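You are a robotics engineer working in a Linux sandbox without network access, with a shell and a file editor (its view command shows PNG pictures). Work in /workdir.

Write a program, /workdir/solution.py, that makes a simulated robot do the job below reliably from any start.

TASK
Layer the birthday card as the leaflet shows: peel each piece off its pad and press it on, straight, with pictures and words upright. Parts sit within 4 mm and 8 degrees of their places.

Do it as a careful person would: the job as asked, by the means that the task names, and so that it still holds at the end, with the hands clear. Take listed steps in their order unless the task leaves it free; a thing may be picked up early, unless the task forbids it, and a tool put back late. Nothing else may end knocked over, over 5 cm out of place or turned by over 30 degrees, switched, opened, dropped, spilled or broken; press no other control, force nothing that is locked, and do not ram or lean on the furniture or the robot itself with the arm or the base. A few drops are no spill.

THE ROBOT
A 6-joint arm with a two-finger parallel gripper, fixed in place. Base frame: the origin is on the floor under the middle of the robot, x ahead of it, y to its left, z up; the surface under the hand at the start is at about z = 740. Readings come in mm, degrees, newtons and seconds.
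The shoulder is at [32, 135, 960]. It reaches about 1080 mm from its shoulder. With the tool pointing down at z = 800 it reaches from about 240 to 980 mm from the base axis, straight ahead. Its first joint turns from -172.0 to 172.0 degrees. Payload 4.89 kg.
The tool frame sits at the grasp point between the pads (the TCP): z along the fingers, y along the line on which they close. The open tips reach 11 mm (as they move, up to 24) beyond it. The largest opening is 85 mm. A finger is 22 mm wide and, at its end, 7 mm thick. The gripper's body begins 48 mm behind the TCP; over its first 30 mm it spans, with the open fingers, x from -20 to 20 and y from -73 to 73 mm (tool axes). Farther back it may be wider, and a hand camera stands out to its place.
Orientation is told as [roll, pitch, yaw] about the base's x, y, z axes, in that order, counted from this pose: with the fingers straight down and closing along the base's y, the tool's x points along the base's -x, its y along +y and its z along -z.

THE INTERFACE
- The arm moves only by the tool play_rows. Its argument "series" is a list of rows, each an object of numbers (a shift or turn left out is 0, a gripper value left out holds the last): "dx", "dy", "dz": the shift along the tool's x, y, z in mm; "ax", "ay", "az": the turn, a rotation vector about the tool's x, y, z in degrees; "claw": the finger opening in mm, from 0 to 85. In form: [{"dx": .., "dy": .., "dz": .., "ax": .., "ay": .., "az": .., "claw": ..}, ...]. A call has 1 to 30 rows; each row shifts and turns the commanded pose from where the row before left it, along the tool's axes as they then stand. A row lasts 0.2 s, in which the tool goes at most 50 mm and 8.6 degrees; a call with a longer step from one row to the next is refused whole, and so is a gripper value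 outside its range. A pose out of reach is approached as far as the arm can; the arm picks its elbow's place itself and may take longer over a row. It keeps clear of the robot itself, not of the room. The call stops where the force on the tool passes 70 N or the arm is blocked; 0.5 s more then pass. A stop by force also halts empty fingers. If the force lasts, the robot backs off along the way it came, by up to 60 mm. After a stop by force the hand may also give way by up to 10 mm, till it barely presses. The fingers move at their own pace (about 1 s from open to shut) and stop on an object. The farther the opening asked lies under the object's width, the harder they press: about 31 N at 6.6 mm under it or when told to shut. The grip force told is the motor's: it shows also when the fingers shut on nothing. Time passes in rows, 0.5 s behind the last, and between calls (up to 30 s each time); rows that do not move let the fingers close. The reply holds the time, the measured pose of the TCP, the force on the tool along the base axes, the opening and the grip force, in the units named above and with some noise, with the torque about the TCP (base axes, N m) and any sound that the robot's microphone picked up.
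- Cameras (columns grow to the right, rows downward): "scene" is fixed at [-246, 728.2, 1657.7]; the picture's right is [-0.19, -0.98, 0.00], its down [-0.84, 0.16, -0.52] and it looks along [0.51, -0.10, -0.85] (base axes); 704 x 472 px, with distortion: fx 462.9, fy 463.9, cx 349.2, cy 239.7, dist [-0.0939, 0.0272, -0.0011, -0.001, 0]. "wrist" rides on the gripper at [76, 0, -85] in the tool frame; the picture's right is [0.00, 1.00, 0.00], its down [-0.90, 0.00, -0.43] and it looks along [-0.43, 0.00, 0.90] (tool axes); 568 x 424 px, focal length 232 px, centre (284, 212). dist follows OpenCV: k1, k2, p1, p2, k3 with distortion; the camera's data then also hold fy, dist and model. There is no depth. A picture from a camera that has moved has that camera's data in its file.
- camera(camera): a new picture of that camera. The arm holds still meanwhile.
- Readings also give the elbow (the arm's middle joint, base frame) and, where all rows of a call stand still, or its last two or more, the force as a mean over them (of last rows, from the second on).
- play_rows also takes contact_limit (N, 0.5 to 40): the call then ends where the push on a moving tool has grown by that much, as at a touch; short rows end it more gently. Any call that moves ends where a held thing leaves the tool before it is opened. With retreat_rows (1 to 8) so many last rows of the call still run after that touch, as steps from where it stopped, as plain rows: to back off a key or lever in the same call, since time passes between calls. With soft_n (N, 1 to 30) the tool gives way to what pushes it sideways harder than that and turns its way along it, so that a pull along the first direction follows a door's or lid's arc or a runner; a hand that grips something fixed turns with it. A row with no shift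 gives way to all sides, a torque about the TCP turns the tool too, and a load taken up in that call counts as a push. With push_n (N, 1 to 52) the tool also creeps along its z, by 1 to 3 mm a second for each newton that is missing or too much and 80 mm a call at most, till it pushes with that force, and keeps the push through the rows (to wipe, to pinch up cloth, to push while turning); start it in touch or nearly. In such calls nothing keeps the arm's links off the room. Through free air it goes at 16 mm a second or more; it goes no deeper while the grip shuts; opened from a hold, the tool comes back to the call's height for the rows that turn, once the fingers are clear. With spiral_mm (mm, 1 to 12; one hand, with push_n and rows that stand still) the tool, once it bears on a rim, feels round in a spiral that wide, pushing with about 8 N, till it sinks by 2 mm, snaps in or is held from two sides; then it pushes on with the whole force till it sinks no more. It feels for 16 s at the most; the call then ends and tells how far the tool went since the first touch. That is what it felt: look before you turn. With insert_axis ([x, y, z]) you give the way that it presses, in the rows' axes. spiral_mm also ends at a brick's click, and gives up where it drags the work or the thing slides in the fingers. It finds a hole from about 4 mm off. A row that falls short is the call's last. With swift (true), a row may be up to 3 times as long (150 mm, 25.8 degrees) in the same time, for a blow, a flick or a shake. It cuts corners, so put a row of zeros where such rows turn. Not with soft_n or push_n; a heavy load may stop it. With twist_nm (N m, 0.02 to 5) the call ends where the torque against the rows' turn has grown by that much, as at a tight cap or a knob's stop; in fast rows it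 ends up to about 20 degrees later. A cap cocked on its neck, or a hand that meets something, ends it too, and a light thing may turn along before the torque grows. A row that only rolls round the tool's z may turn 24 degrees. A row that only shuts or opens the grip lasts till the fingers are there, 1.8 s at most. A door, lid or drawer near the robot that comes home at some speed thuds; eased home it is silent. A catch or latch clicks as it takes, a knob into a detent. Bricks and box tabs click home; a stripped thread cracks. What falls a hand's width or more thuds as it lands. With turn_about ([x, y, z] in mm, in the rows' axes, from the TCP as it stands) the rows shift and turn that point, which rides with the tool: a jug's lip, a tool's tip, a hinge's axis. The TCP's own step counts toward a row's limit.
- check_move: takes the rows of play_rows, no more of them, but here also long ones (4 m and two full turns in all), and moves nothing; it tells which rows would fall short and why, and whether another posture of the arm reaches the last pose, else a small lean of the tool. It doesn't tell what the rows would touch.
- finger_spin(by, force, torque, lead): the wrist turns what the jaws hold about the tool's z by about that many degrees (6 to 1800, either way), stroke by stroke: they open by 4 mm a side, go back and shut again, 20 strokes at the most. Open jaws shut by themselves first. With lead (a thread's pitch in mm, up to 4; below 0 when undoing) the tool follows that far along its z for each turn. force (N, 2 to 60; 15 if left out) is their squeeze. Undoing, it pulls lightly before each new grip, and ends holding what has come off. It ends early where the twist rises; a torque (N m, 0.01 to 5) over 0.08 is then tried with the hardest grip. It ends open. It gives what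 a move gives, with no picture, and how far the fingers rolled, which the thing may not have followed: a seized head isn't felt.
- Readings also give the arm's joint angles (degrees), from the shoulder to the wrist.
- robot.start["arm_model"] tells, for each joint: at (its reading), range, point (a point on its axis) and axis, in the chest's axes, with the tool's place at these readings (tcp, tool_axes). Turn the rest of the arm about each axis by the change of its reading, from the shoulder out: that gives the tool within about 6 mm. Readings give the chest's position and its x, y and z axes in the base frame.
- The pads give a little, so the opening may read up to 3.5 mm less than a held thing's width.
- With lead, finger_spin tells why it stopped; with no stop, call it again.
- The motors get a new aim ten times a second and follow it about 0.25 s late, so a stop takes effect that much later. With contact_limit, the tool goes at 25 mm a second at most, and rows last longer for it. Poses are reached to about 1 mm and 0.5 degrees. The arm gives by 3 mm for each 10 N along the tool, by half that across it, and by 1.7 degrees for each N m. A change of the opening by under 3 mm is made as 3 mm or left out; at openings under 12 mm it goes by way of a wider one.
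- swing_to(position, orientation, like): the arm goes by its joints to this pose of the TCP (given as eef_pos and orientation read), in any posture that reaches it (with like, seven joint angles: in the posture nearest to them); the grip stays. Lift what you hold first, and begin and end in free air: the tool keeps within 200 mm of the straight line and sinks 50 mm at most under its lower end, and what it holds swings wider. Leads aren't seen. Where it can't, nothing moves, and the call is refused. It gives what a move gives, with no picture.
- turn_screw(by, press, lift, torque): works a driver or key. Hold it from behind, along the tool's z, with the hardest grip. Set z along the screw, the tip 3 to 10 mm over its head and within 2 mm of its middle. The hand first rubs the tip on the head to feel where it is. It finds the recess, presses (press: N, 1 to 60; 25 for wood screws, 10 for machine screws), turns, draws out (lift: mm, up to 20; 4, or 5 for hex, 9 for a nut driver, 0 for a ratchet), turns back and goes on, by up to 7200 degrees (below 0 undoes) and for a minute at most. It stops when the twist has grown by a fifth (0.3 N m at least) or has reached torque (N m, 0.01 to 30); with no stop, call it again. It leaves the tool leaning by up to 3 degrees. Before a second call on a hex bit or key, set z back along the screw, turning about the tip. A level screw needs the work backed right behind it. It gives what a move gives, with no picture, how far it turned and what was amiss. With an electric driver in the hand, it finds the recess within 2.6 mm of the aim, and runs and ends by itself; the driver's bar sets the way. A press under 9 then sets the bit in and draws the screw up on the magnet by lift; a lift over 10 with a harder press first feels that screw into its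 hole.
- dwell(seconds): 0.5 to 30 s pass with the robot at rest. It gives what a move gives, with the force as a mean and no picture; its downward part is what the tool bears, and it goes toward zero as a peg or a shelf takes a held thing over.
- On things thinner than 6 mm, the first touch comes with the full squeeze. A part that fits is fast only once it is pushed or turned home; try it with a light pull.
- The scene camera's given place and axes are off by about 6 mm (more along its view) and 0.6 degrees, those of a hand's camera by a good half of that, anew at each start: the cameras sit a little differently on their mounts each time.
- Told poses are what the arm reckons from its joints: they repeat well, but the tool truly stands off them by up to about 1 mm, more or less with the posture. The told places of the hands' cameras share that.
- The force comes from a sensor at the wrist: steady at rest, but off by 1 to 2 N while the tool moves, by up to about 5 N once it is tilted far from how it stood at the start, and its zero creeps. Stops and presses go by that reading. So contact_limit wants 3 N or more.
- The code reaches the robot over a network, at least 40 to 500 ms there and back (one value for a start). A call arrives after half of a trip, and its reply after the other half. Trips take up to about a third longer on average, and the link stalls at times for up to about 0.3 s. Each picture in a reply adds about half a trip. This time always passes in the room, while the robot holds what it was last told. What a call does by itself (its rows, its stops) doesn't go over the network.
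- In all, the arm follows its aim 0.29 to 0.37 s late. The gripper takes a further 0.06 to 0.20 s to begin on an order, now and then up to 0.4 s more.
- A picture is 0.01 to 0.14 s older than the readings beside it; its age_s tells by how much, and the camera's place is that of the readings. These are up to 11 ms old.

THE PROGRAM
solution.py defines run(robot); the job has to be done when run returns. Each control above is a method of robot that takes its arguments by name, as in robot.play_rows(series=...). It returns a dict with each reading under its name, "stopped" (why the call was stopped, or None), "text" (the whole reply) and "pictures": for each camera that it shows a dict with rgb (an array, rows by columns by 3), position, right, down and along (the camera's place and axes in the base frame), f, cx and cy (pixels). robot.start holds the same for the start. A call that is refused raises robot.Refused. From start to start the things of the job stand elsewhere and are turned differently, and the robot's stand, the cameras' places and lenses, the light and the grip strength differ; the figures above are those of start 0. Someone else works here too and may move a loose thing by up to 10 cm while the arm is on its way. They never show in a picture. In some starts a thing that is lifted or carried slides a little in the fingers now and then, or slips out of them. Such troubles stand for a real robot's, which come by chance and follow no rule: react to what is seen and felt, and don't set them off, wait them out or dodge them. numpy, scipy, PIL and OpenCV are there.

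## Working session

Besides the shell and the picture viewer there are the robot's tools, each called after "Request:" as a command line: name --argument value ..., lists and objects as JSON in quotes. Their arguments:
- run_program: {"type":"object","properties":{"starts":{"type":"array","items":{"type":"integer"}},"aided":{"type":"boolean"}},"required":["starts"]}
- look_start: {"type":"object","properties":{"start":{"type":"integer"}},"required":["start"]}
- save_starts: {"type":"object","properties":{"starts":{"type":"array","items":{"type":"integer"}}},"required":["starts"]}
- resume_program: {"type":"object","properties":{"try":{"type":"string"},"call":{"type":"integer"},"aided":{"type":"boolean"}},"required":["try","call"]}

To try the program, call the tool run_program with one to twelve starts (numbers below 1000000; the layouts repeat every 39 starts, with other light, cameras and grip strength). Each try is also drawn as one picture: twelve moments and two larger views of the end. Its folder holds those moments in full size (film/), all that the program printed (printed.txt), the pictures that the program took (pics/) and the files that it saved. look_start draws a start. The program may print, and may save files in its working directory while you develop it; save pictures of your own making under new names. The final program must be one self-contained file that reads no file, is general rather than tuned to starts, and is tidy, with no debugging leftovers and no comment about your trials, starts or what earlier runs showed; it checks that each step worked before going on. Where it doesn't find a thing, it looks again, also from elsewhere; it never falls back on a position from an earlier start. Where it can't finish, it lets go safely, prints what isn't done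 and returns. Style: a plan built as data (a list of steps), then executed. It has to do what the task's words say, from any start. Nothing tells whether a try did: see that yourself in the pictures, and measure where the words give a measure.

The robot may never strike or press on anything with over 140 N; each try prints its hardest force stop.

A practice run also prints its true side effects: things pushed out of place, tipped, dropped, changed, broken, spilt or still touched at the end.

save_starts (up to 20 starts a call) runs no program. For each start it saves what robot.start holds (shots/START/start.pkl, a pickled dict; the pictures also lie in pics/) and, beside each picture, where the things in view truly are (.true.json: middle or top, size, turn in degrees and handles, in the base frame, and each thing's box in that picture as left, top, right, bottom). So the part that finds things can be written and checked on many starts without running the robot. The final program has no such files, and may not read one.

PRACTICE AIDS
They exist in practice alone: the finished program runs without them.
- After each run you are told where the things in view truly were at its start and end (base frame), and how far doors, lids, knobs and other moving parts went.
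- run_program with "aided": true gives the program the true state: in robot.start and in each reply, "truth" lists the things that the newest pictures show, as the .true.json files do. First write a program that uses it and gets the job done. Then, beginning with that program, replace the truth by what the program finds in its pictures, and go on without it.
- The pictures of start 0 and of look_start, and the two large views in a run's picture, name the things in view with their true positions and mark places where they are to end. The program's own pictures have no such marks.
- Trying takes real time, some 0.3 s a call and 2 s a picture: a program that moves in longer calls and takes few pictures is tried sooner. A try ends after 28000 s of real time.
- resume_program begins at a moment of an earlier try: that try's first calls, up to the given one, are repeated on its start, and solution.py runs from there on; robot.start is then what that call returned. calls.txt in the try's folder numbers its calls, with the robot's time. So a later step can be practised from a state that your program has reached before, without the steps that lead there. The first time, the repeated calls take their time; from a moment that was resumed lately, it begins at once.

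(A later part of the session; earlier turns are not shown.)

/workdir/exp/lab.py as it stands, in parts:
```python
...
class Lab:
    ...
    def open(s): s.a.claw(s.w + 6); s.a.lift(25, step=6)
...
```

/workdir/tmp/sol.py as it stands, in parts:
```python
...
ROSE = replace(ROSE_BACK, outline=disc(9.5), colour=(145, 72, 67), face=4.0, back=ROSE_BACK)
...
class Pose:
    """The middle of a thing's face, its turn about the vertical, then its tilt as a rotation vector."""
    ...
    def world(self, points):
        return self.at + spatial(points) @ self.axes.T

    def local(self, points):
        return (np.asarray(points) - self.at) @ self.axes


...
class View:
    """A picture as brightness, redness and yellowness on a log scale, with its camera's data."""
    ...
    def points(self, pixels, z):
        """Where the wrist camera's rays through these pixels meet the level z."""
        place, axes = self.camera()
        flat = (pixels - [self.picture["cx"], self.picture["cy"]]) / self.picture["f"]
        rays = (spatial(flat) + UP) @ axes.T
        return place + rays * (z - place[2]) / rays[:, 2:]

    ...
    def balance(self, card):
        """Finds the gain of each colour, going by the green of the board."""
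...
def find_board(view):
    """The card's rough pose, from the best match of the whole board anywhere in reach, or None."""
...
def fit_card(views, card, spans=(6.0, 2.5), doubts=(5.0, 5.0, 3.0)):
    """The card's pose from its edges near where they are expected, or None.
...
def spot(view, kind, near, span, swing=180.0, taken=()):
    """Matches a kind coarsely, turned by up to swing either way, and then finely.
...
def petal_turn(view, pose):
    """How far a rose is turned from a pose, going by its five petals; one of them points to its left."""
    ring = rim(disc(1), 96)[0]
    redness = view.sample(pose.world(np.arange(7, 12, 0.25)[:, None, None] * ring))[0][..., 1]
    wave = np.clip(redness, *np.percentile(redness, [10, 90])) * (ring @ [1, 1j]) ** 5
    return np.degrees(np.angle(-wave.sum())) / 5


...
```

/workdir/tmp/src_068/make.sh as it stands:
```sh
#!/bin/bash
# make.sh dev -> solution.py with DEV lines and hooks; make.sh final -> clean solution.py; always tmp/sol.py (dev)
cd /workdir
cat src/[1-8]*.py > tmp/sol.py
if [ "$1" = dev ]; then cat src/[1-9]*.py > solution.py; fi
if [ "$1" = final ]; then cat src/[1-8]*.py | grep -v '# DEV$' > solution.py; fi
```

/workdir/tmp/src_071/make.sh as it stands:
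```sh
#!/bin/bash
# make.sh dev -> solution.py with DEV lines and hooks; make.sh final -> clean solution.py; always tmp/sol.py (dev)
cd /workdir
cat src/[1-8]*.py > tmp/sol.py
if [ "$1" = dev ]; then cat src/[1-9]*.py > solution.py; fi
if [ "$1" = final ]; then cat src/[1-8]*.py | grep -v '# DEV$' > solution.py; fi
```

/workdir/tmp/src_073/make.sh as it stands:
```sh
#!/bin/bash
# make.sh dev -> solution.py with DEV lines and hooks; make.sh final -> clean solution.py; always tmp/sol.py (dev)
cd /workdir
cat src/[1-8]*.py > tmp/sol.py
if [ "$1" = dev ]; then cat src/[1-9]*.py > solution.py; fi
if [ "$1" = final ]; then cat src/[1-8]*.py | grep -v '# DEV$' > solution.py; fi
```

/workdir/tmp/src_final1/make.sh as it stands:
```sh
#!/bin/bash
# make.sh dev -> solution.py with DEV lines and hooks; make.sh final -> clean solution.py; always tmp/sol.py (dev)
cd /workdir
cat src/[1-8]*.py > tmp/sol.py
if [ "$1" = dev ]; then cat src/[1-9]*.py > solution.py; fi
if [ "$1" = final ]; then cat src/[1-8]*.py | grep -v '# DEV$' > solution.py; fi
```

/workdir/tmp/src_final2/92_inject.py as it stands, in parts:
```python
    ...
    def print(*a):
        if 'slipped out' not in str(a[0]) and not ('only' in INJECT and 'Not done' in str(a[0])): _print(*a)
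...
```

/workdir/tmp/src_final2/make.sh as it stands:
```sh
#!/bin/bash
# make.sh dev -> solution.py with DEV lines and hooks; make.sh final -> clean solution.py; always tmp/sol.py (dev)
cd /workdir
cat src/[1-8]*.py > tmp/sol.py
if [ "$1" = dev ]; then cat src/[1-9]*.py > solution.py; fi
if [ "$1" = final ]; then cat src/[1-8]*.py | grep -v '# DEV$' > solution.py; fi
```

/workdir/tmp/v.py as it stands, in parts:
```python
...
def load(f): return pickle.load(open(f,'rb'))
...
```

```bash
cd /workdir && cat src/30_geom.py src/40_see.py
```

```text
# Geometry.

UP = np.array([0.0, 0.0, 1.0])


class Trouble(Exception):
    """A step that cannot be carried out."""


def turn(axis, degrees):
    return Rotation.from_rotvec(np.radians(degrees) * np.asarray(axis, float)).as_matrix()


def wrap(angle, period=360.0):
    return (angle + period / 2) % period - period / 2


def spatial(points):
    """Gives flat points a height of zero."""
    points = np.asarray(points, float)
    return points if points.shape[-1] == 3 else np.concatenate([points, 0 * points[..., :1]], -1)


@dataclass(frozen=True)
class Pose:
    """The middle of a thing's face, its turn about the vertical, then its tilt as a rotation vector."""
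    at: np.ndarray
    yaw: float = 0.0
    tilt: tuple = (0.0, 0.0, 0.0)

    @cached_property
    def axes(self):
        return turn(self.tilt, 1.0) @ turn(UP, self.yaw)

    @property
    def slope(self):
        return np.linalg.norm(self.tilt)

    def world(self, points):
        return self.at + spatial(points) @ self.axes.T

    def local(self, points):
        return (np.asarray(points) - self.at) @ self.axes


def rim(outline, count):
    """Evenly spaced points on a counter-clockwise outline, and their outward normals."""
    corners = np.asarray(outline, float)
    sides = np.roll(corners, -1, 0) - corners
    lengths = np.linalg.norm(sides, axis=1)
    ends = np.cumsum(lengths)
    way = (np.arange(count) + 0.5) * ends[-1] / count
    side = np.searchsorted(ends, way)
    along = sides[side] / lengths[side, None]
    points = corners[side] + along * (way - ends[side] + lengths[side])[:, None]
    return points, along[:, ::-1] * [1, -1]


def lattice(half_x, half_y, step):
    """Rows by columns of flat points about the origin."""
    xs, ys = (np.arange(-(half // step), half // step + 1) * step for half in (half_x, half_y))
    return np.stack(np.meshgrid(xs, ys), -1)


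def within(points, size):
    """Which points lie over a rectangle of this size about the origin."""
    return (np.abs(points[..., :2]) <= np.divide(size, 2)).all(-1)


def distance(a, b):
    """How far two points lie apart as seen from above."""
    return float(np.linalg.norm(np.subtract(a[:2], b[:2])))


# Pictures.

FINGER_ROW = 232
CARD_RIM = rim(box(*CARD_SIZE), 160)
TONE_FLOOR = 12
TONE_MIX = np.float32([[1 / 3, 1 / 3, 1 / 3], [1, -1, 0], [0.5, 0.5, -1]])


class View:
    """A picture as brightness, redness and yellowness on a log scale, with its camera's data."""

    def __init__(self, picture, on_wrist):
        self.picture = picture
        self.mount, self.gain = np.zeros(6), np.ones(3)
        self.last_row = FINGER_ROW if on_wrist else picture["rgb"].shape[0] - 2
        self.tones = tones(cv2.GaussianBlur(picture["rgb"].astype(np.float32), (0, 0), 0.6))

    def camera(self):
        """The camera's place and axes, corrected by the error of its mount."""
        axes = np.array([self.picture[key] for key in ("right", "down", "along")], float).T
        place = self.picture["position"] + axes @ self.mount[:3]
        return place, axes @ turn(self.mount[3:], 1.0)

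    def pixels(self, points):
        place, axes = self.camera()
        ray = (points - place) @ axes
        flat = ray[..., :2] / np.maximum(ray[..., 2:], 1.0)
        k1, k2 = self.picture.get("dist", (0.0, 0.0))[:2]
        if k1 or k2:
            r2 = np.minimum((flat ** 2).sum(-1, keepdims=True), 1.5)
            flat = flat * (1 + k1 * r2 + k2 * r2 ** 2)
        f = self.picture["f"]
        return flat * [f, self.picture.get("fy", f)] + [self.picture["cx"], self.picture["cy"]]

    def points(self, pixels, z):
        """Where the wrist camera's rays through these pixels meet the level z."""
        place, axes = self.camera()
        flat = (pixels - [self.picture["cx"], self.picture["cy"]]) / self.picture["f"]
        rays = (spatial(flat) + UP) @ axes.T
        return place + rays * (z - place[2]) / rays[:, 2:]

    def sample(self, points):
        """The tones at points of the room, and which of those points are in clear view."""
        pixels = self.pixels(points).astype(np.float32)
        seen = (pixels >= 1).all(-1) & (pixels <= [self.tones.shape[1] - 2, self.last_row]).all(-1)
        rows = np.resize(pixels, (-(-seen.size // 4096), 4096, 2))
        found = cv2.remap(self.tones, rows, None, cv2.INTER_LINEAR, borderMode=cv2.BORDER_REPLICATE)
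        return found.reshape(-1, 3)[:seen.size].reshape(*seen.shape, 3), seen

    def balance(self, card):
        """Finds the gain of each colour, going by the green of the board."""
        points = lattice(*np.divide(BOARD_SIZE, 2) - 10, 6.0) + BOARD_MIDDLE
        found, seen = self.sample(card.world(points[~within(points, PLATE_SIZE)]) + BOARD_TOP * UP)
        found = found[seen]
        if len(found) > 30:
            greener = found[found[:, 1] <= np.percentile(found[:, 1], 70)]
            logs = np.linalg.solve(TONE_MIX, np.median(greener, axis=0))
            self.gain = (np.exp(logs) - TONE_FLOOR) / BOARD_GREEN

    def washes_out(self, kind):
        """Whether the picture is too bright to tell a pale piece from the card."""
        colour = self.gain * kind.colour
        return not kind.marks and colour.min() > 190 and colour.max() > 245


def tones(rgb):
    return np.log(np.asarray(rgb, np.float32) + TONE_FLOOR) @ TONE_MIX.T


def board_drawing(points):
    """The tones of the bare board at flat points about the card's middle."""
    drawing = np.empty((*points.shape[:-1], 3), np.float32)
    drawing[:] = tones(TABLE_GREY)
    for middle, size, colour in ((BOARD_MIDDLE, BOARD_SIZE, BOARD_GREEN),
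                                 (0.0, PLATE_SIZE, BLACK), (0.0, CARD_SIZE, WHITE)):
        drawing[within(points - middle, size)] = tones(colour)
    return drawing


def find_board(view):
    """The card's rough pose, from the best match of the whole board anywhere in reach, or None."""
    step, level = 8.0, TABLE_Z - TABLE_TOP
    room, patch = spatial(lattice(1500, 1500, step)) + level * UP, lattice(500, 500, step)
    image, seen = view.sample(room)
    seen, margin = seen.astype(np.float32), len(patch) // 2
    best, found = 0.4, None

    def total(values, kernel):
        return cv2.matchTemplate(values, kernel, cv2.TM_CCORR)

    for yaw in np.arange(-180.0, 180.0, 5.0):
        points = patch @ turn(UP, yaw)[:2, :2]
        mask = within(points - BOARD_MIDDLE, np.add(BOARD_SIZE, 64)).astype(np.float32)
        drawing = board_drawing(points)
        count, score = np.maximum(total(seen, mask), 1.0), 0.0
        for channel in (0, 1):
            a, b = image[..., channel], drawing[..., channel]
            sum_a, sum_b = total(a * seen, mask), total(seen, b * mask)
            spread_a = total(a * a * seen, mask) - sum_a ** 2 / count
            spread_b = total(seen, b * b * mask) - sum_b ** 2 / count
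            shared = total(a * seen, b * mask) - sum_a * sum_b / count
            score += shared / np.sqrt(np.maximum(spread_a, 2.0) * np.maximum(spread_b, 2.0)) / 2
        score *= np.minimum(1.0, count / (0.6 * mask.sum()))
        row, column = np.unravel_index(score.argmax(), score.shape)
        if score[row, column] > best:
            best, found = score[row, column], Pose(room[row + margin, column + margin], yaw)
    DEBUG['board'] = best  # DEV
    return found


def rim_in_view(view, card):
    points, normals = CARD_RIM
    return view.sample(card.world(points + 3 * normals))[1]


def card_edges(view, card, span):
    """Where white steps to dark within span of the card's rim: pixels, rim points and normals."""
    points, normals = CARD_RIM
    step = 0.25
    ways = np.arange(-span - 2.5, span + 2.5, step)
    found, seen = view.sample(card.world(points[:, None] + normals[:, None] * ways[:, None]))
    taps = np.arange(-10, 11)
    kernel = -np.sign(taps) * np.exp(-(taps / 6.0) ** 2)
    fall = cv2.filter2D(np.exp(found[..., 0]), -1, kernel[None] / kernel[:10].sum())
    fall = fall[:, 10:-10] * seen[:, :-20] * seen[:, 20:]
    peak = fall.argmax(1)
    clear = rim_in_view(view, card) & (fall.max(1) > 35) & (peak > 0) & (peak < fall.shape[1] - 1)
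    edges = card.world(points + normals * ways[10 + peak, None])
    return view.pixels(edges[clear]), points[clear], normals[clear]


def edge_gaps(view, card, edges):
    """How far the edges seen lie outside the card's rim; a side that faces the camera adds to it."""
    pixels, points, normals = edges
    eye = card.local(view.camera()[0])
    facing = np.maximum(((eye[:2] - points) * normals).sum(1), 0) / eye[2]
    gaps = ((card.local(view.points(pixels, card.at[2]))[:, :2] - points) * normals).sum(1)
    return gaps + facing * PLATE_TOP / 2


def fit_card(views, card, spans=(6.0, 2.5), doubts=(5.0, 5.0, 3.0)):
    """The card's pose from its edges near where they are expected, or None.

    doubts tells how far x, y and the turn may be off. With seven more, for the height and for the
    shift and tilt of the camera's mount, those are fitted too, and the views keep that mount.
    """
    mount, x = views[0].mount, np.zeros(len(doubts))

    def moved(x):
        x = np.r_[x, np.zeros(10 - len(x))]
        for view in views:
            view.mount = mount + x[4:]
        return Pose(card.at + x[[0, 1, 3]], card.yaw + x[2])

    def gaps(x):
        pose = moved(x)
        return np.concatenate([edge_gaps(view, pose, seen) for view, seen in zip(views, edges)])

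    for span in spans:
        due = sum(np.abs(CARD_RIM[1][rim_in_view(view, moved(x))]).sum(0) for view in views)
        edges = [card_edges(view, moved(x), span) for view in views]
        x = least_squares(lambda x: np.r_[gaps(x), x / doubts], x,
                          loss="soft_l1", f_scale=0.2 * span).x
    sound = np.abs(gaps(x)) < 0.6 * spans[-1]
    found = np.abs(np.concatenate([normals for _, _, normals in edges])[sound]).sum(0)
    DEBUG['card'] = (len(sound), found, due)  # DEV
    enough = sound.sum() >= max(25 * len(views), 0.7 * len(sound)) and (found >= 0.5 * due - 5).all()
    return moved(x) if enough else None


def features(view, points, kind, step):
    """Per pixel: the likeness to each of a kind's colours, then two numbers for an edge's way."""
    image, seen = view.sample(points)
    soft, layers = cv2.GaussianBlur(image, (0, 0), max(0.3, 0.6 / step)), []
    for colour in (kind.colour, *(colour for _, colour in kind.marks)):
        tone = tones(np.minimum(view.gain * colour, 255))
        slack = [0.45, 0.05, 0.07] + np.array([0, 0.2, 0.3]) * np.hypot(*tones(colour)[1:])
        layers.append(np.exp(-0.5 * (((soft - tone) / slack) ** 2).sum(-1)))
    sharp = cv2.GaussianBlur(image * np.float32([1, 2, 1.5]), (0, 0), 0.8)
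    gy, gx = np.gradient(sharp, axis=(0, 1))
    slope = gx + 1j * gy
    strongest = cv2.dilate((np.abs(slope) ** 2).sum(-1), np.ones((5, 5)))
    way = (slope ** 2).sum(-1) / (strongest + 0.02 ** 2)
    layers += [cv2.GaussianBlur(part, (0, 0), 0.7) for part in (way.real, way.imag)]
    return [(layer * seen).astype(np.float32) for layer in layers]


def stencil(kind, yaw, step):
    """The weights that features have for a piece turned by yaw."""
    half = int((kind.radius + 4) / step) + 1
    spin = turn(UP, yaw)[:2, :2].T
    regions = np.zeros((2 * half + 1, 2 * half + 1), np.uint8)
    shapes = (kind.fill * kind.outline, *(shape for shape, _ in kind.marks))
    for index, shape in enumerate(shapes):
        corners = np.round((shape @ spin / step + half) * 16).astype(np.int32)
        cv2.fillPoly(regions, [corners], index + 1, shift=4)
    inside = regions > 0
    around = cv2.dilate(regions, np.ones((2 * round(3 / step) + 1,) * 2)).astype(bool) & ~inside
    layers = [0.55 * (regions == index + 1) / inside.sum() for index in range(len(shapes))]
    layers[0] -= 0.25 * around / around.sum()
    points, normals = rim(shapes[0], 400)
    columns, rows = np.round(points @ spin / step + half).astype(int).T
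    way = (normals @ spin @ [1, 1j]) ** 2
    for weights in (way.real, way.imag):
        layers.append(np.zeros(regions.shape))
        np.add.at(layers[-1], (rows, columns), 0.65 * weights / len(points))
    return [layer.astype(np.float32) for layer in layers]


def match(view, kind, near, span, yaws, step, taken=()):
    """The score and pose of a kind's best match within span of a pose, away from taken places."""
    half = int((kind.radius + 4) / step) + 1
    points = near.world(lattice(*np.add(span, half * step), step))
    layers = features(view, points, kind, step)
    points = points[half:-half, half:-half]
    free = np.ones(points.shape[:2], bool)
    for place in taken:
        free &= np.linalg.norm((points - place)[..., :2], axis=-1) > 0.65 * kind.size.max()
    best = (0.0, near)
    for yaw in yaws:
        score = free * sum(cv2.matchTemplate(layer, weights, cv2.TM_CCORR)
                           for layer, weights in zip(layers, stencil(kind, yaw, step)))
        peak = np.unravel_index(score.argmax(), score.shape)
        if score[peak] > best[0]:
            best = (float(score[peak]), Pose(points[peak], near.yaw + yaw, near.tilt))
    return best


def spot(view, kind, near, span, swing=180.0, taken=()):
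    """Matches a kind coarsely, turned by up to swing either way, and then finely.

    A match right at the expected pose wins unless another is clearly better.
    """
    def yaws(limit, step):
        notch = np.degrees(step / kind.radius)
        count = int(min(limit, kind.symmetry / 2) / notch)
        return notch * np.arange(-count, count + 1)

    def refined(pose):
        return match(view, kind, pose, (2.5, 2.5), yaws(np.degrees(2.6 / kind.radius), 0.5), 0.5, taken)

    expected = refined(near)
    other = refined(match(view, kind, near, span, yaws(swing, 2.5), 1.5, taken)[1])
    lead = min(0.05, 0.01 * distance(other[1].at, expected[1].at))
    return other if other[0] > expected[0] + lead else expected


def petal_turn(view, pose):
    """How far a rose is turned from a pose, going by its five petals; one of them points to its left."""
    ring = rim(disc(1), 96)[0]
    redness = view.sample(pose.world(np.arange(7, 12, 0.25)[:, None, None] * ring))[0][..., 1]
    wave = np.clip(redness, *np.percentile(redness, [10, 90])) * (ring @ [1, 1j]) ** 5
    return np.degrees(np.angle(-wave.sum())) / 5


def bulk_level(views, kind, near):
    """The height at which the views' rays through the middle of a strongly coloured piece meet."""
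    points, hue = near.world(lattice(*kind.size / 2 + 8, 0.5)), tones(kind.colour)[1:]
    across, eyes = [], []
    for view in views:
        found = view.sample(points)[0][..., 1:] - tones(view.gain * 100)[1:]
        coloured = points[found @ hue > 0.55 * hue @ hue]
        if not len(coloured):
            raise Trouble("it doesn't lie in its place")
        eye = view.camera()[0]
        ray = coloured.mean(0) - eye
        across.append(np.eye(3) - np.outer(ray, ray) / (ray @ ray))
        eyes.append(across[-1] @ eye)
    return np.linalg.solve(sum(across), sum(eyes))[2]
```

```bash
cd /workdir && cat src/50_arm.py src/9*.py; cat tmp/t_petal.py; cat tmp/meas.py; ls; ls runs | tail -5
```

```text
# The arm.

FINGERS_DOWN = np.diag([-1.0, 1.0, -1.0])
CAMERA_IN_TOOL = np.array([76.0, 0.0, -86.0])
FINGER_WIDTH, FINGER_THICKNESS, SQUEEZE = 22.0, 7.0, 3.0
SURE_REACH = 800.0
TOUCH_FORCE, PRESS_FORCE, FIRM_GRIP, PUSH_FORCE, STRIP_FORCE = 5.0, 7.0, 12.0, 12.0, 30.0
GIVE_PER_NEWTON = 0.42


def tip_reach(opening):
    """How far the fingertips stand beyond the TCP; they swing on links as they open."""
    return np.sqrt(57.15 ** 2 - (opening / 2 - 6) ** 2) - 33.5


class Arm:
    """Moves the tool in base coordinates; at and axes follow the pose that is commanded."""

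    def __init__(self, robot):
        self.robot, self.reading, self.holding = robot, robot.start, False
        self.at, self.axes = self.measured()

    def measured(self):
        spin = Rotation.from_euler("xyz", self.reading["orientation"], degrees=True)
        return np.array(self.reading["eef_pos"], float), spin.as_matrix() @ FINGERS_DOWN

    def rows(self, at, axes, step, twist):
        spin = Rotation.from_matrix(self.axes.T @ axes).as_rotvec(degrees=True)
        count = int(max(np.linalg.norm(at - self.at) / step, np.linalg.norm(spin) / twist)) + 1
        shifts = [(at - self.at) @ self.axes @ turn(spin, i / count) for i in range(count)]
        return [dict(zip(("dx", "dy", "dz", "ax", "ay", "az"), (np.r_[shift, spin] / count).tolist()))
                for shift in shifts]

    def reaches(self, at, axes):
        """Whether the arm reaches a pose with a little to spare."""
        if np.hypot(*at[:2]) < SURE_REACH:
            return True
        rows = self.rows(at * [1.012, 1.012, 1.0], axes, 2000.0, 360.0)
        return "would fall short" not in self.robot.check_move(series=rows)

    def move(self, at, axes=None, step=40.0, claw=None, rest=0, limit=None):
        """Goes straight to a pose. Returns whether a touch of limit newtons ended the way early."""
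        at, axes = np.array(at, float), self.axes if axes is None else axes
        options = {} if limit is None else {"contact_limit": limit}
        for _ in range(3):
            rows = self.rows(at, axes, step, 8.0) + [{"dz": 0.0}] * rest
            if claw is not None:
                rows = [{**row, "claw": float(claw)} for row in rows]
            for first in range(0, len(rows), 30):
                self.reading = self.robot.play_rows(series=rows[first:first + 30], **options)
                if self.reading["stopped"]:
                    break
            why, (real_at, real_axes) = self.reading["stopped"], self.measured()
            if why: DEBUG['log']('stop', why[:60], real_at)  # DEV
            if not why:
                self.at, self.axes = at, axes
                if abs(self.push()) < 2.5:
                    lag = Rotation.from_matrix(axes.T @ real_axes).as_rotvec(degrees=True)
                    self.at, self.axes = (at + real_at) / 2, axes @ turn(lag, 0.3)
                return False
            if limit is not None and "left the tool" not in why:
                way = at - self.at
                self.at = self.at + way * (way @ (real_at - self.at)) / max(way @ way, 1e-6)
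                return True
            self.at, self.axes = real_at, real_axes
            if "left the tool" not in why:
                break
            if self.holding:
                self.holding = False
                raise Trouble("it slipped out of the fingers")
        raise Trouble(f"the arm was stopped: {why}")

    def lift(self, by, **options):
        return self.move(self.at + by * UP, **options)

    def settle(self, at):
        """Makes up for what the tool still lacks of a place in free air."""
        for _ in range(3):
            lack = at - self.measured()[0]
            if not 0.5 < np.linalg.norm(lack) < 4.0:
                return
            aim = self.at + lack
            self.move(aim, rest=1)
            self.at = aim

    def feel(self, level):
        """Sinks to a touch that is due at this height of the TCP. Returns how far above it that was."""
        before = np.inf
        for _ in range(5):
            touched = self.move([*self.at[:2], level - 7.0], step=1.0, limit=TOUCH_FORCE)
            height = self.measured()[0][2]
            if not touched or height < level + 1.0 or before - height < 0.5:
                break
            before = height
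        return height - level

    def push(self):
        return self.reading.get("mean force", self.reading["contact_force"])[2]

    def press(self, at):
        """Comes down on what should be felt at this place and pushes on it. Returns where it was felt."""
        self.move(at + 5 * UP, step=4.0, rest=3)
        idle = self.push()
        self.settle(np.r_[at[:2], self.measured()[0][2]])
        early = self.feel(at[2])
        if not -2.6 < early < 3.3:
            raise Trouble("it doesn't lie at the height of its layer")
        lack = PRESS_FORCE
        for _ in range(4):
            self.lift(-lack * GIVE_PER_NEWTON, step=1.0, rest=5)
            lack = PRESS_FORCE - (self.push() - idle)
            if lack < 2.0:
                DEBUG['log']('press', early, self.push() - idle, self.reading['opening'])  # DEV
                return at + early * UP
        raise Trouble("it gave way under the press")

    def rub(self, touch):
        """Brings back what clings to a fingertip, and rubs it off where it was pressed."""
        self.move(touch + 3 * UP, step=3.0)
        for side, height in ((0, -2), (2.5, -2), (-2.5, -2), (0.5, -2), (0, 4)):
            self.move(touch + side * self.axes[:, 0] + height * UP, step=1.0)

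    def claw(self, *openings):
        for _ in range(2):
            self.reading = self.robot.play_rows(series=[{"claw": float(gap)} for gap in openings])
            if not self.reading["stopped"]:
                return
            self.at, self.axes = self.measured()

    def shut_on(self, width):
        """Grips something of this width firmly."""
        self.claw(width + 3, width - SQUEEZE)
        if not self.grips(FIRM_GRIP):
            self.claw(width - 2 * SQUEEZE)
        DEBUG['log']('grip', self.reading['opening'], self.reading['grasp_force'])  # DEV
        if not self.grips() or abs(self.reading["opening"] - width) > 5:
            raise Trouble("the fingers didn't close on it")

    def grips(self, force=4.0):
        return self.reading["grasp_force"] > force and self.reading["opening"] > 3.0


# ---- dev hooks (never in the final file)
import pickle, re, time
_run = run
class Proxy:
    def __init__(s, r): s.r = r; s.start = r.start; s.Refused = r.Refused; s.truth = r.start.get('truth'); s.n = 0; s.tag = ''; s.hook = None
    def check_move(s, **k): return s.r.check_move(**k)
    def play_rows(s, **k):
        r = s.hook(s, k) if s.hook else None
        r = r or s.r.play_rows(**k); s.truth = r.get('truth') or s.truth; return r
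    def camera(s, camera):
        r = s.r.camera(camera=camera); s.truth = r.get('truth'); j = DEBUG['job']
        pickle.dump(dict(pic=r['pictures'][camera], truth=s.truth, mount=j.mount, card=j.card and (j.card.at, j.card.yaw), last={k: v for k, v in j.arm.reading.items() if k not in ('pictures', 'truth')}), open(f'{s.n:03d}_{s.tag}.pkl', 'wb')); s.n += 1
        return r
def fmt(x):
    if isinstance(x, (float, np.floating)): return '%.2f' % x if abs(x) < 1 else '%.1f' % x
    if isinstance(x, (list, tuple, np.ndarray)): return '[' + ' '.join(fmt(y) for y in x) + ']'
    return str(x)
def log(*a):
    t = ' '.join(fmt(x) for x in a); open('log.txt', 'a').write(t + '\n')
    if str(a[0]).isupper(): print(DEBUG['robot'].tag, t)
def true_of(part, at):
    T = [t for t in DEBUG['robot'].truth or [] if part.kind.name.split()[0] in t['name']]
    return min(T, key=lambda t: distance(t['centre'], at)) if T else None
def seen(tag, job, part, score, pose):
    t = true_of(part, pose.at); p = job.place(part)
    log(tag, 'pic', DEBUG['robot'].n - 1, score, 'vs place', p.local(pose.at), wrap(pose.yaw - p.yaw), *(('vs truth', (pose.at - t['centre']) @ job.card.axes, wrap(pose.yaw - t['yaw']), 'tilt', t['tilt']) if t else ()))
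def step(job, st):
    r = DEBUG['robot']; r.tag = st.action.__name__ + ('_%d' % job.parts.index(st.part) if st.part else ''); log('--', r.tag, st.part or '', job.arm.reading['t'], 'cpu', time.process_time())
    if 'inject' in globals(): inject(job, st)
def run(robot):
    DEBUG.update(robot=Proxy(robot), log=log, seen=seen, step=step)
    if 'before' in globals(): before()
    _run(DEBUG['robot'])
    if 'after' in globals(): after(DEBUG['job'])
TILT = False
def report(job, tag):
    r = DEBUG['robot']; r.tag = tag; job.look(job.card.at, job.card.yaw + 90, 200, 70)
    T = r.truth; c = [t for t in T if 'blank' in t['name']][0]; C = Pose(np.array(c['centre']), c['yaw']); out = []; worst = [0, 0]
    for i, p in enumerate(job.parts):
        if INJECT and i not in INJECT.get('only', [i]) or p.stage == 0 and job.parts[i - 1].stage == 0: continue
        t = true_of(p, C.world(p.place))
        if not t: out.append((str(p), None)); continue
        e = distance(t['centre'], C.world(p.place)); y = abs(wrap(t['yaw'] - c['yaw'], p.front.symmetry or 72)); z = t['foot_top_z'][0] - c['foot_top_z'][1] - p.place[2] + p.kind.face
        worst = [max(worst[0], e), max(worst[1], y)]
        if e > 3 or y > 5 or t['tilt'] > 2 or abs(z) > 1.1: out.append((str(p), e, y, t['tilt'], z))
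    log('END', 'worst', worst, 'card tilt', c['tilt'], out)
def after(job):
    r = DEBUG['robot']; a = job.arm
    if not r.truth: return
    report(job, 'end')
    if not TILT or any(p.stage < 2 for p in job.parts): return
    def rel():
        c = [t for t in r.truth if 'blank' in t['name']][0]
        return c['tilt'], sum(1 for t in r.truth if t['name'].split()[-1] not in ('board', 'leaflet', 'blank')), [t['name'] for t in r.truth if t['name'].split()[-1] not in ('board', 'leaflet') and abs(t['tilt'] - c['tilt']) > 3]
    at = job.parts[2].pose.at + (tip_reach(56) - 3.2) * UP; R = job.card.axes @ FINGERS_DOWN
    job.travel(at + 30 * UP, R, claw=62); a.move(at, step=3, rest=1); a.settle(at); a.claw(59, 53)
    a.lift(5, step=2); a.lift(150, step=15); r.tag = 'up'; job.view()
    a.move(a.at, turn(job.card.axes[:, 0], 75) @ a.axes, rest=8); log('TILT', *rel())
INJECT = None
if INJECT:
    TRIES = 6 + INJECT['n']
    _rng = np.random.default_rng(); _count = Counter()
    def flip(job, p):
        if p.front is BOW: job.peel(p); job.hover(p, Pose(p.pad.at, job.card.yaw - 90)); job.let_go(); job.locate(p)
        job.tip_over(p); job.locate(p); log('flipped', p.face_down, true_of(p, p.pose.at)['tilt'])
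    def inject(job, st):
        r = DEBUG['robot']; r.hook = None
        if st.action is Job.turn_up and INJECT.get('flip') and st.part.front.back and not _count[st.part]:
            _count[st.part] = 1; flip(job, st.part)
        if st.action is not Job.carry: return
        i = job.parts.index(st.part)
        if i not in INJECT['parts'] or _count[i] >= INJECT['n']: return
        _count[i] += 1
        if INJECT.get('hard'):
            p = st.part; a, b = p.pose.at, job.place(p).at
            for _ in range(INJECT['hard']):
                q = job.resting(p, p.kind, Pose(a + _rng.uniform(0.02, 0.98) * (b - a), job.card.yaw))
                if not job.handy(p, q) or i < 9 and q.at[2] - p.kind.face > job.card.at[2] + 3.5: break
            job.hover(p, Pose(q.at, q.yaw)); job.arm.holding = False; job.arm.claw(job.hold.width + 6)
            r.truth = r.r.camera(camera='wrist').get('truth'); t = true_of(p, q.at)
            log('drop', i, t and (job.card.local(t['centre']), wrap(t['yaw'] - job.card.yaw), t['tilt']))
            raise Trouble('it slipped out')
        def hook(s, k):
            s.hook = None; rows = [dict(x) for x in k['series']]; n = int(_rng.integers(0, max(1, len(rows) - 2)))
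            rows = (rows + [{'dz': 0.0}] * 4)[:n + 3]
            for x in rows[n:]: x['claw'] = job.hold.width + 6
            rep = s.r.play_rows(series=rows); rep = dict(s.r.play_rows(series=[{'dz': 0.0}] * 2))
            s.truth = s.r.camera(camera='wrist').get('truth'); t = true_of(st.part, rep['eef_pos'])
            log('drop', i, t and (job.card.local(t['centre']), wrap(t['yaw'] - job.card.yaw), t['tilt']))
            rep['stopped'] = 'the held thing left the tool'; return rep
        r.hook = hook
    _print = print
    def print(*a):
        if 'slipped out' not in str(a[0]) and not ('only' in INJECT and 'Not done' in str(a[0])): _print(*a)
    if 'only' in INJECT:
        _make_plan = make_plan
        def make_plan(job): return [s for s in _make_plan(job) if not s.part or job.parts.index(s.part) in INJECT['only']]
    if 'slid' in INJECT:
        _has_slid = Job.has_slid
        Job.has_slid = lambda s, v, p: _has_slid(s, v, p) or s.parts.index(p) in INJECT['slid']
import sys; sys.path.insert(0,'tmp')
from sol import *
from v import load,glob
def petal(view,kind,pose,r0,r1):
    pts=np.stack([r*np.c_[np.cos(a),np.sin(a)] for a in [np.radians(np.arange(0,360,4))] for r in np.arange(r0,r1,0.25)])
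    found=view.sample(pose.world(pts))[0]
    red=found[...,1]; lo,hi=np.percentile(red,[10,90]); m=np.clip((red-lo)/(hi-lo),0,1)
    c=(m.sum(0)*0.25*np.exp(5j*np.radians(np.arange(0,360,4)))).mean()*2
    return np.degrees(np.angle(c))/5,abs(c)
R=[]
for fn in sorted(glob.glob('runs/0[4-7]*/*_locate_1[23].pkl')+glob.glob('runs/0[4-7]*/*_retrieve_1[23].pkl')+glob.glob('runs/0[4-7]*/*_confirm_1[23].pkl')):
    d=load(fn)
    if not d['truth'] or d['pic']['rgb'].shape[1]!=568: continue
    v=View(d['pic'],True); v.mount=d['mount']; card=Pose(*d['card']); v.balance(card)
    if not 130<v.camera()[0][2]-card.at[2]<200: continue
    for t in d['truth']:
        if 'rose' in t['name'] and t['tilt']<3 and np.linalg.norm(v.pixels(np.array(t['centre']))-[284,150])<40:
            s,p=spot(v,ROSE,Pose(np.array(t['centre'])-0.5*UP,card.yaw),(5,5))
            a,m=petal_turn(v,p),0; R.append((fn[5:],wrap(t['yaw']-card.yaw),wrap(a+card.yaw-t['yaw'],72),m))
for k in('locate','retrieve','confirm'):
    e=np.array([r[2:] for r in R if k in r[0]]); print(k,len(e),e.mean(0).round(2),e.std(0).round(2),e.min(0).round(2),e.max(0).round(2))
print([(round(r[1]),round(r[2],1)) for r in R if abs(r[1])>5 and 'confirm' in r[0]])
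print([(r[0],round(r[2],1)) for r in R if abs(r[2])>2.2])
"""stdin lines: start cardx cardy cardyaw then 14x (x y z yaw) in the reply's order"""
import sys,numpy as np
P=[(56,12,763),(56,12,767),(0,12,763),(0,12,767),(-56,12,763),(-56,12,767),(0,12,771),(-56,6,771),(56,6,771),(0,-41,763),(0,-41,767),(-73,-41,765),(73,-41,765),(0,52,765)]
for l in sys.stdin:
    v=np.array(l.replace(',',' ').split(),float); a=np.radians(v[3]); R=np.array([[np.cos(a),-np.sin(a)],[np.sin(a),np.cos(a)]]); q=v[4:].reshape(14,4); p=np.array(P)
    e=np.linalg.norm((q[:,:2]-v[1:3])@R-p[:,:2],axis=1); y=np.abs((q[:,3]-v[3]+180)%360-180)
    print(int(v[0]),'worst mm %.1f (#%d) deg %.0f (#%d) dz %.0f'%(e.max(),e.argmax(),y.max(),y.argmax(),np.abs(q[:,2]-p[:,2]).max()))
exp
pics
runs
shots
solution.py
src
start0
tmp
081_start2008
081_start2015
081_start2022
081_start2029
081_start2036
```

```bash
cd /workdir && md5sum solution.py && ls runs/081_start2036 && sed -n 320,356p runs/081_start2036/calls.txt | cut -c1-260; ls runs/081_start2036/pics | tail -60 | tr '\n' ' '
```

```text
c95beebdbee334a9be30d4349984b5db  solution.py
calls.txt
film
film.png
pics
printed.txt
solution.py
320 553.2 s play_rows
321 553.8 s camera
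322 555.8 s play_rows
323 556.1 s camera
324 560.4 s play_rows
325 560.8 s camera
326 562.7 s play_rows
327 564.2 s play_rows
328 566.2 s play_rows
329 568.5 s play_rows
330 570.8 s play_rows
331 575.5 s play_rows
332 575.8 s camera
333 578.2 s play_rows
334 580.9 s play_rows
335 582.6 s play_rows
336 584.9 s play_rows
337 585.3 s camera
338 589.2 s play_rows
339 591.4 s play_rows
340 594.5 s play_rows
341 597.2 s play_rows
342 599.3 s play_rows
343 599.7 s camera
344 601.3 s play_rows
345 603.6 s play_rows
346 605.1 s play_rows
347 607.9 s play_rows
348 610.6 s play_rows
349 612.6 s play_rows
350 613.0 s camera
351 613.6 s check_move
352 617.2 s play_rows
353 617.7 s camera
354 621.7 s play_rows
355 622.0 s camera
356 624.2 s play_rows
337_wrist.json 337_wrist.png 339_wrist.json 339_wrist.png 341_wrist.json 341_wrist.png 350_wrist.json 350_wrist.png 358_wrist.json 358_wrist.png 365_wrist.json 365_wrist.png 367_wrist.json 367_wrist.png 369_wrist.json 369_wrist.png 377_wrist.json 377_wrist.png 382_wrist.json 382_wrist.png 388_wrist.json 388_wrist.png 396_wrist.json 396_wrist.png 399_wrist.json 399_wrist.png 401_wrist.json 401_wrist.png 409_wrist.json 409_wrist.png 415_wrist.json 415_wrist.png 421_wrist.json 421_wrist.png 423_wrist.json 423_wrist.png 425_wrist.json 425_wrist.png 434_wrist.json 434_wrist.png 439_wrist.json 439_wrist.png 445_wrist.json 445_wrist.png 447_wrist.json 447_wrist.png 449_wrist.json 449_wrist.png 451_wrist.json 451_wrist.png 453_wrist.json 453_wrist.png 455_wrist.json 455_wrist.png 459_wrist.json 459_wrist.png 461_wrist.json 461_wrist.png 463_wrist.json 463_wrist.png 
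```

```bash
cd /workdir; cat tmp/v.py | head -30
```

```text
import pickle,glob,numpy as np,cv2
def load(f): return pickle.load(open(f,'rb'))
def proj(p,X):
    d=np.asarray(X,float)-p['position'];z=d@p['along']
    return np.stack([p['cx']+p['f']*(d@p['right'])/z,p['cy']+p['f']*(d@p['down'])/z],-1)
def ortho(p,c,u,v,w,h,s):
    a=(np.arange(int(w*s))+.5)/s-w/2;b=h/2-(np.arange(int(h*s))+.5)/s
    X=np.array(c,float)+a[None,:,None]*np.array(u)+b[:,None,None]*np.array(v)
    m=proj(p,X).astype(np.float32)
    return cv2.remap(p['rgb'],m[...,0],m[...,1],cv2.INTER_CUBIC)
def save(n,im): cv2.imwrite(n,np.ascontiguousarray(im[...,::-1]) if im.ndim==3 else im)
def grid(g,n):
    g=list(g)
    while len(g)%n: g.append(g[0]*0)
    return np.vstack([np.hstack(g[i:i+n]) for i in range(0,len(g),n)])
```

```bash
cd /workdir; ls runs/081_start2036/pics | head -30 | tr '\n' ' '; cat runs/081_start2036/pics/415_wrist.json
```

```text
000_scene.json 000_scene.png 000_wrist.json 000_wrist.png 001_scene.json 001_scene.png 003_wrist.json 003_wrist.png 006_wrist.json 006_wrist.png 008_wrist.json 008_wrist.png 011_wrist.json 011_wrist.png 013_wrist.json 013_wrist.png 022_wrist.json 022_wrist.png 024_wrist.json 024_wrist.png 029_wrist.json 029_wrist.png 032_wrist.json 032_wrist.png 041_wrist.json 041_wrist.png 051_wrist.json 051_wrist.png 060_wrist.json 060_wrist.png {"position": [73.9, 753.8, 894.9], "right": [0.7082, 0.706, -0.0012], "down": [0.6366, -0.6378, 0.4337], "along": [0.3055, -0.3079, -0.9011], "f": 232.5, "cx": 284.0, "cy": 212.0, "age_s": 0.11}
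```

```bash
cd /workdir && src/make.sh none; cat > tmp/t_2036.py <<'E'
import sys,json; sys.path.insert(0,'tmp')
from sol import *
from v import ortho,save,grid
D='runs/081_start2036/pics/'
def V(n):
    p={k:(np.array(v) if isinstance(v,list) else v) for k,v in json.load(open(D+'%03d_wrist.json'%n)).items()}
    p['rgb']=cv2.imread(D+'%03d_wrist.png'%n)[...,::-1]; return View(p,True)
v=V(3); card=fit_card([v],find_board(v),(24,12,6),(30,30,10))
vs=[V(n) for n in (6,8,11,13)]; md=(10,10,20,1,1,.5)
card=fit_card(vs,card,(24,12,5,2),(30,30,10,.02,*md)); card=fit_card(vs,card,(8,3,1.5),(5,5,3,.02,*md)); m=vs[0].mount
print(card,m)
for n,z,x in ((401,3,None),(409,25,-73),(415,0,-73),(421,0,-73),(423,0,-73),(425,3,None),(434,25,73),(439,0,73),(445,0,73),(447,0,73),(461,0,-73),(463,0,73)):
    v=V(n); v.mount=m; v.balance(card); v.last_row=420
    c=fit_card([v],card) or card
    near=Pose(c.world([x if x else 205,-41 if x else -15,z+4]),c.yaw)
    if x is None: near=Pose(v.points(np.array([[284,140.]]),c.at[2]+7)[0],c.yaw)
    s,p=spot(v,ROSE,near,(20,20))
    print(n,round(s,2),c.local(p.at).round(1),round(petal_turn(v,Pose(p.at,c.yaw)),1))
E
python3 tmp/t_2036.py
```

```text
Pose(at=array([209.01559848, 675.62567836, 761.00001861]), yaw=np.float64(-44.947301245227216), tilt=(0.0, 0.0, 0.0)) [ 0.63009832 -6.79242654 -0.60731737 -0.3570262   0.51902275 -0.23642622]
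401 0.8 [174. -15.   7.] -0.3
409 0.57 [-73. -40.  29.] 9.7
415 0.82 [-73.5 -40.5   4. ] 10.6
421 0.85 [-73.5 -40.    4. ] 10.0
423 0.92 [-73. -40.   4.] 10.8
425 0.82 [234.3 -15.1   7. ] -0.8
434 0.62 [ 71.5 -39.5  29. ] 2.3
439 0.85 [ 71.5 -40.    4. ] 0.9
445 0.83 [ 71. -40.   4.] 4.5
447 0.94 [ 72. -40.   4.] 0.8
461 0.91 [-73. -40.   4.] 10.9
463 0.92 [ 72. -40.   4.] 0.4
```

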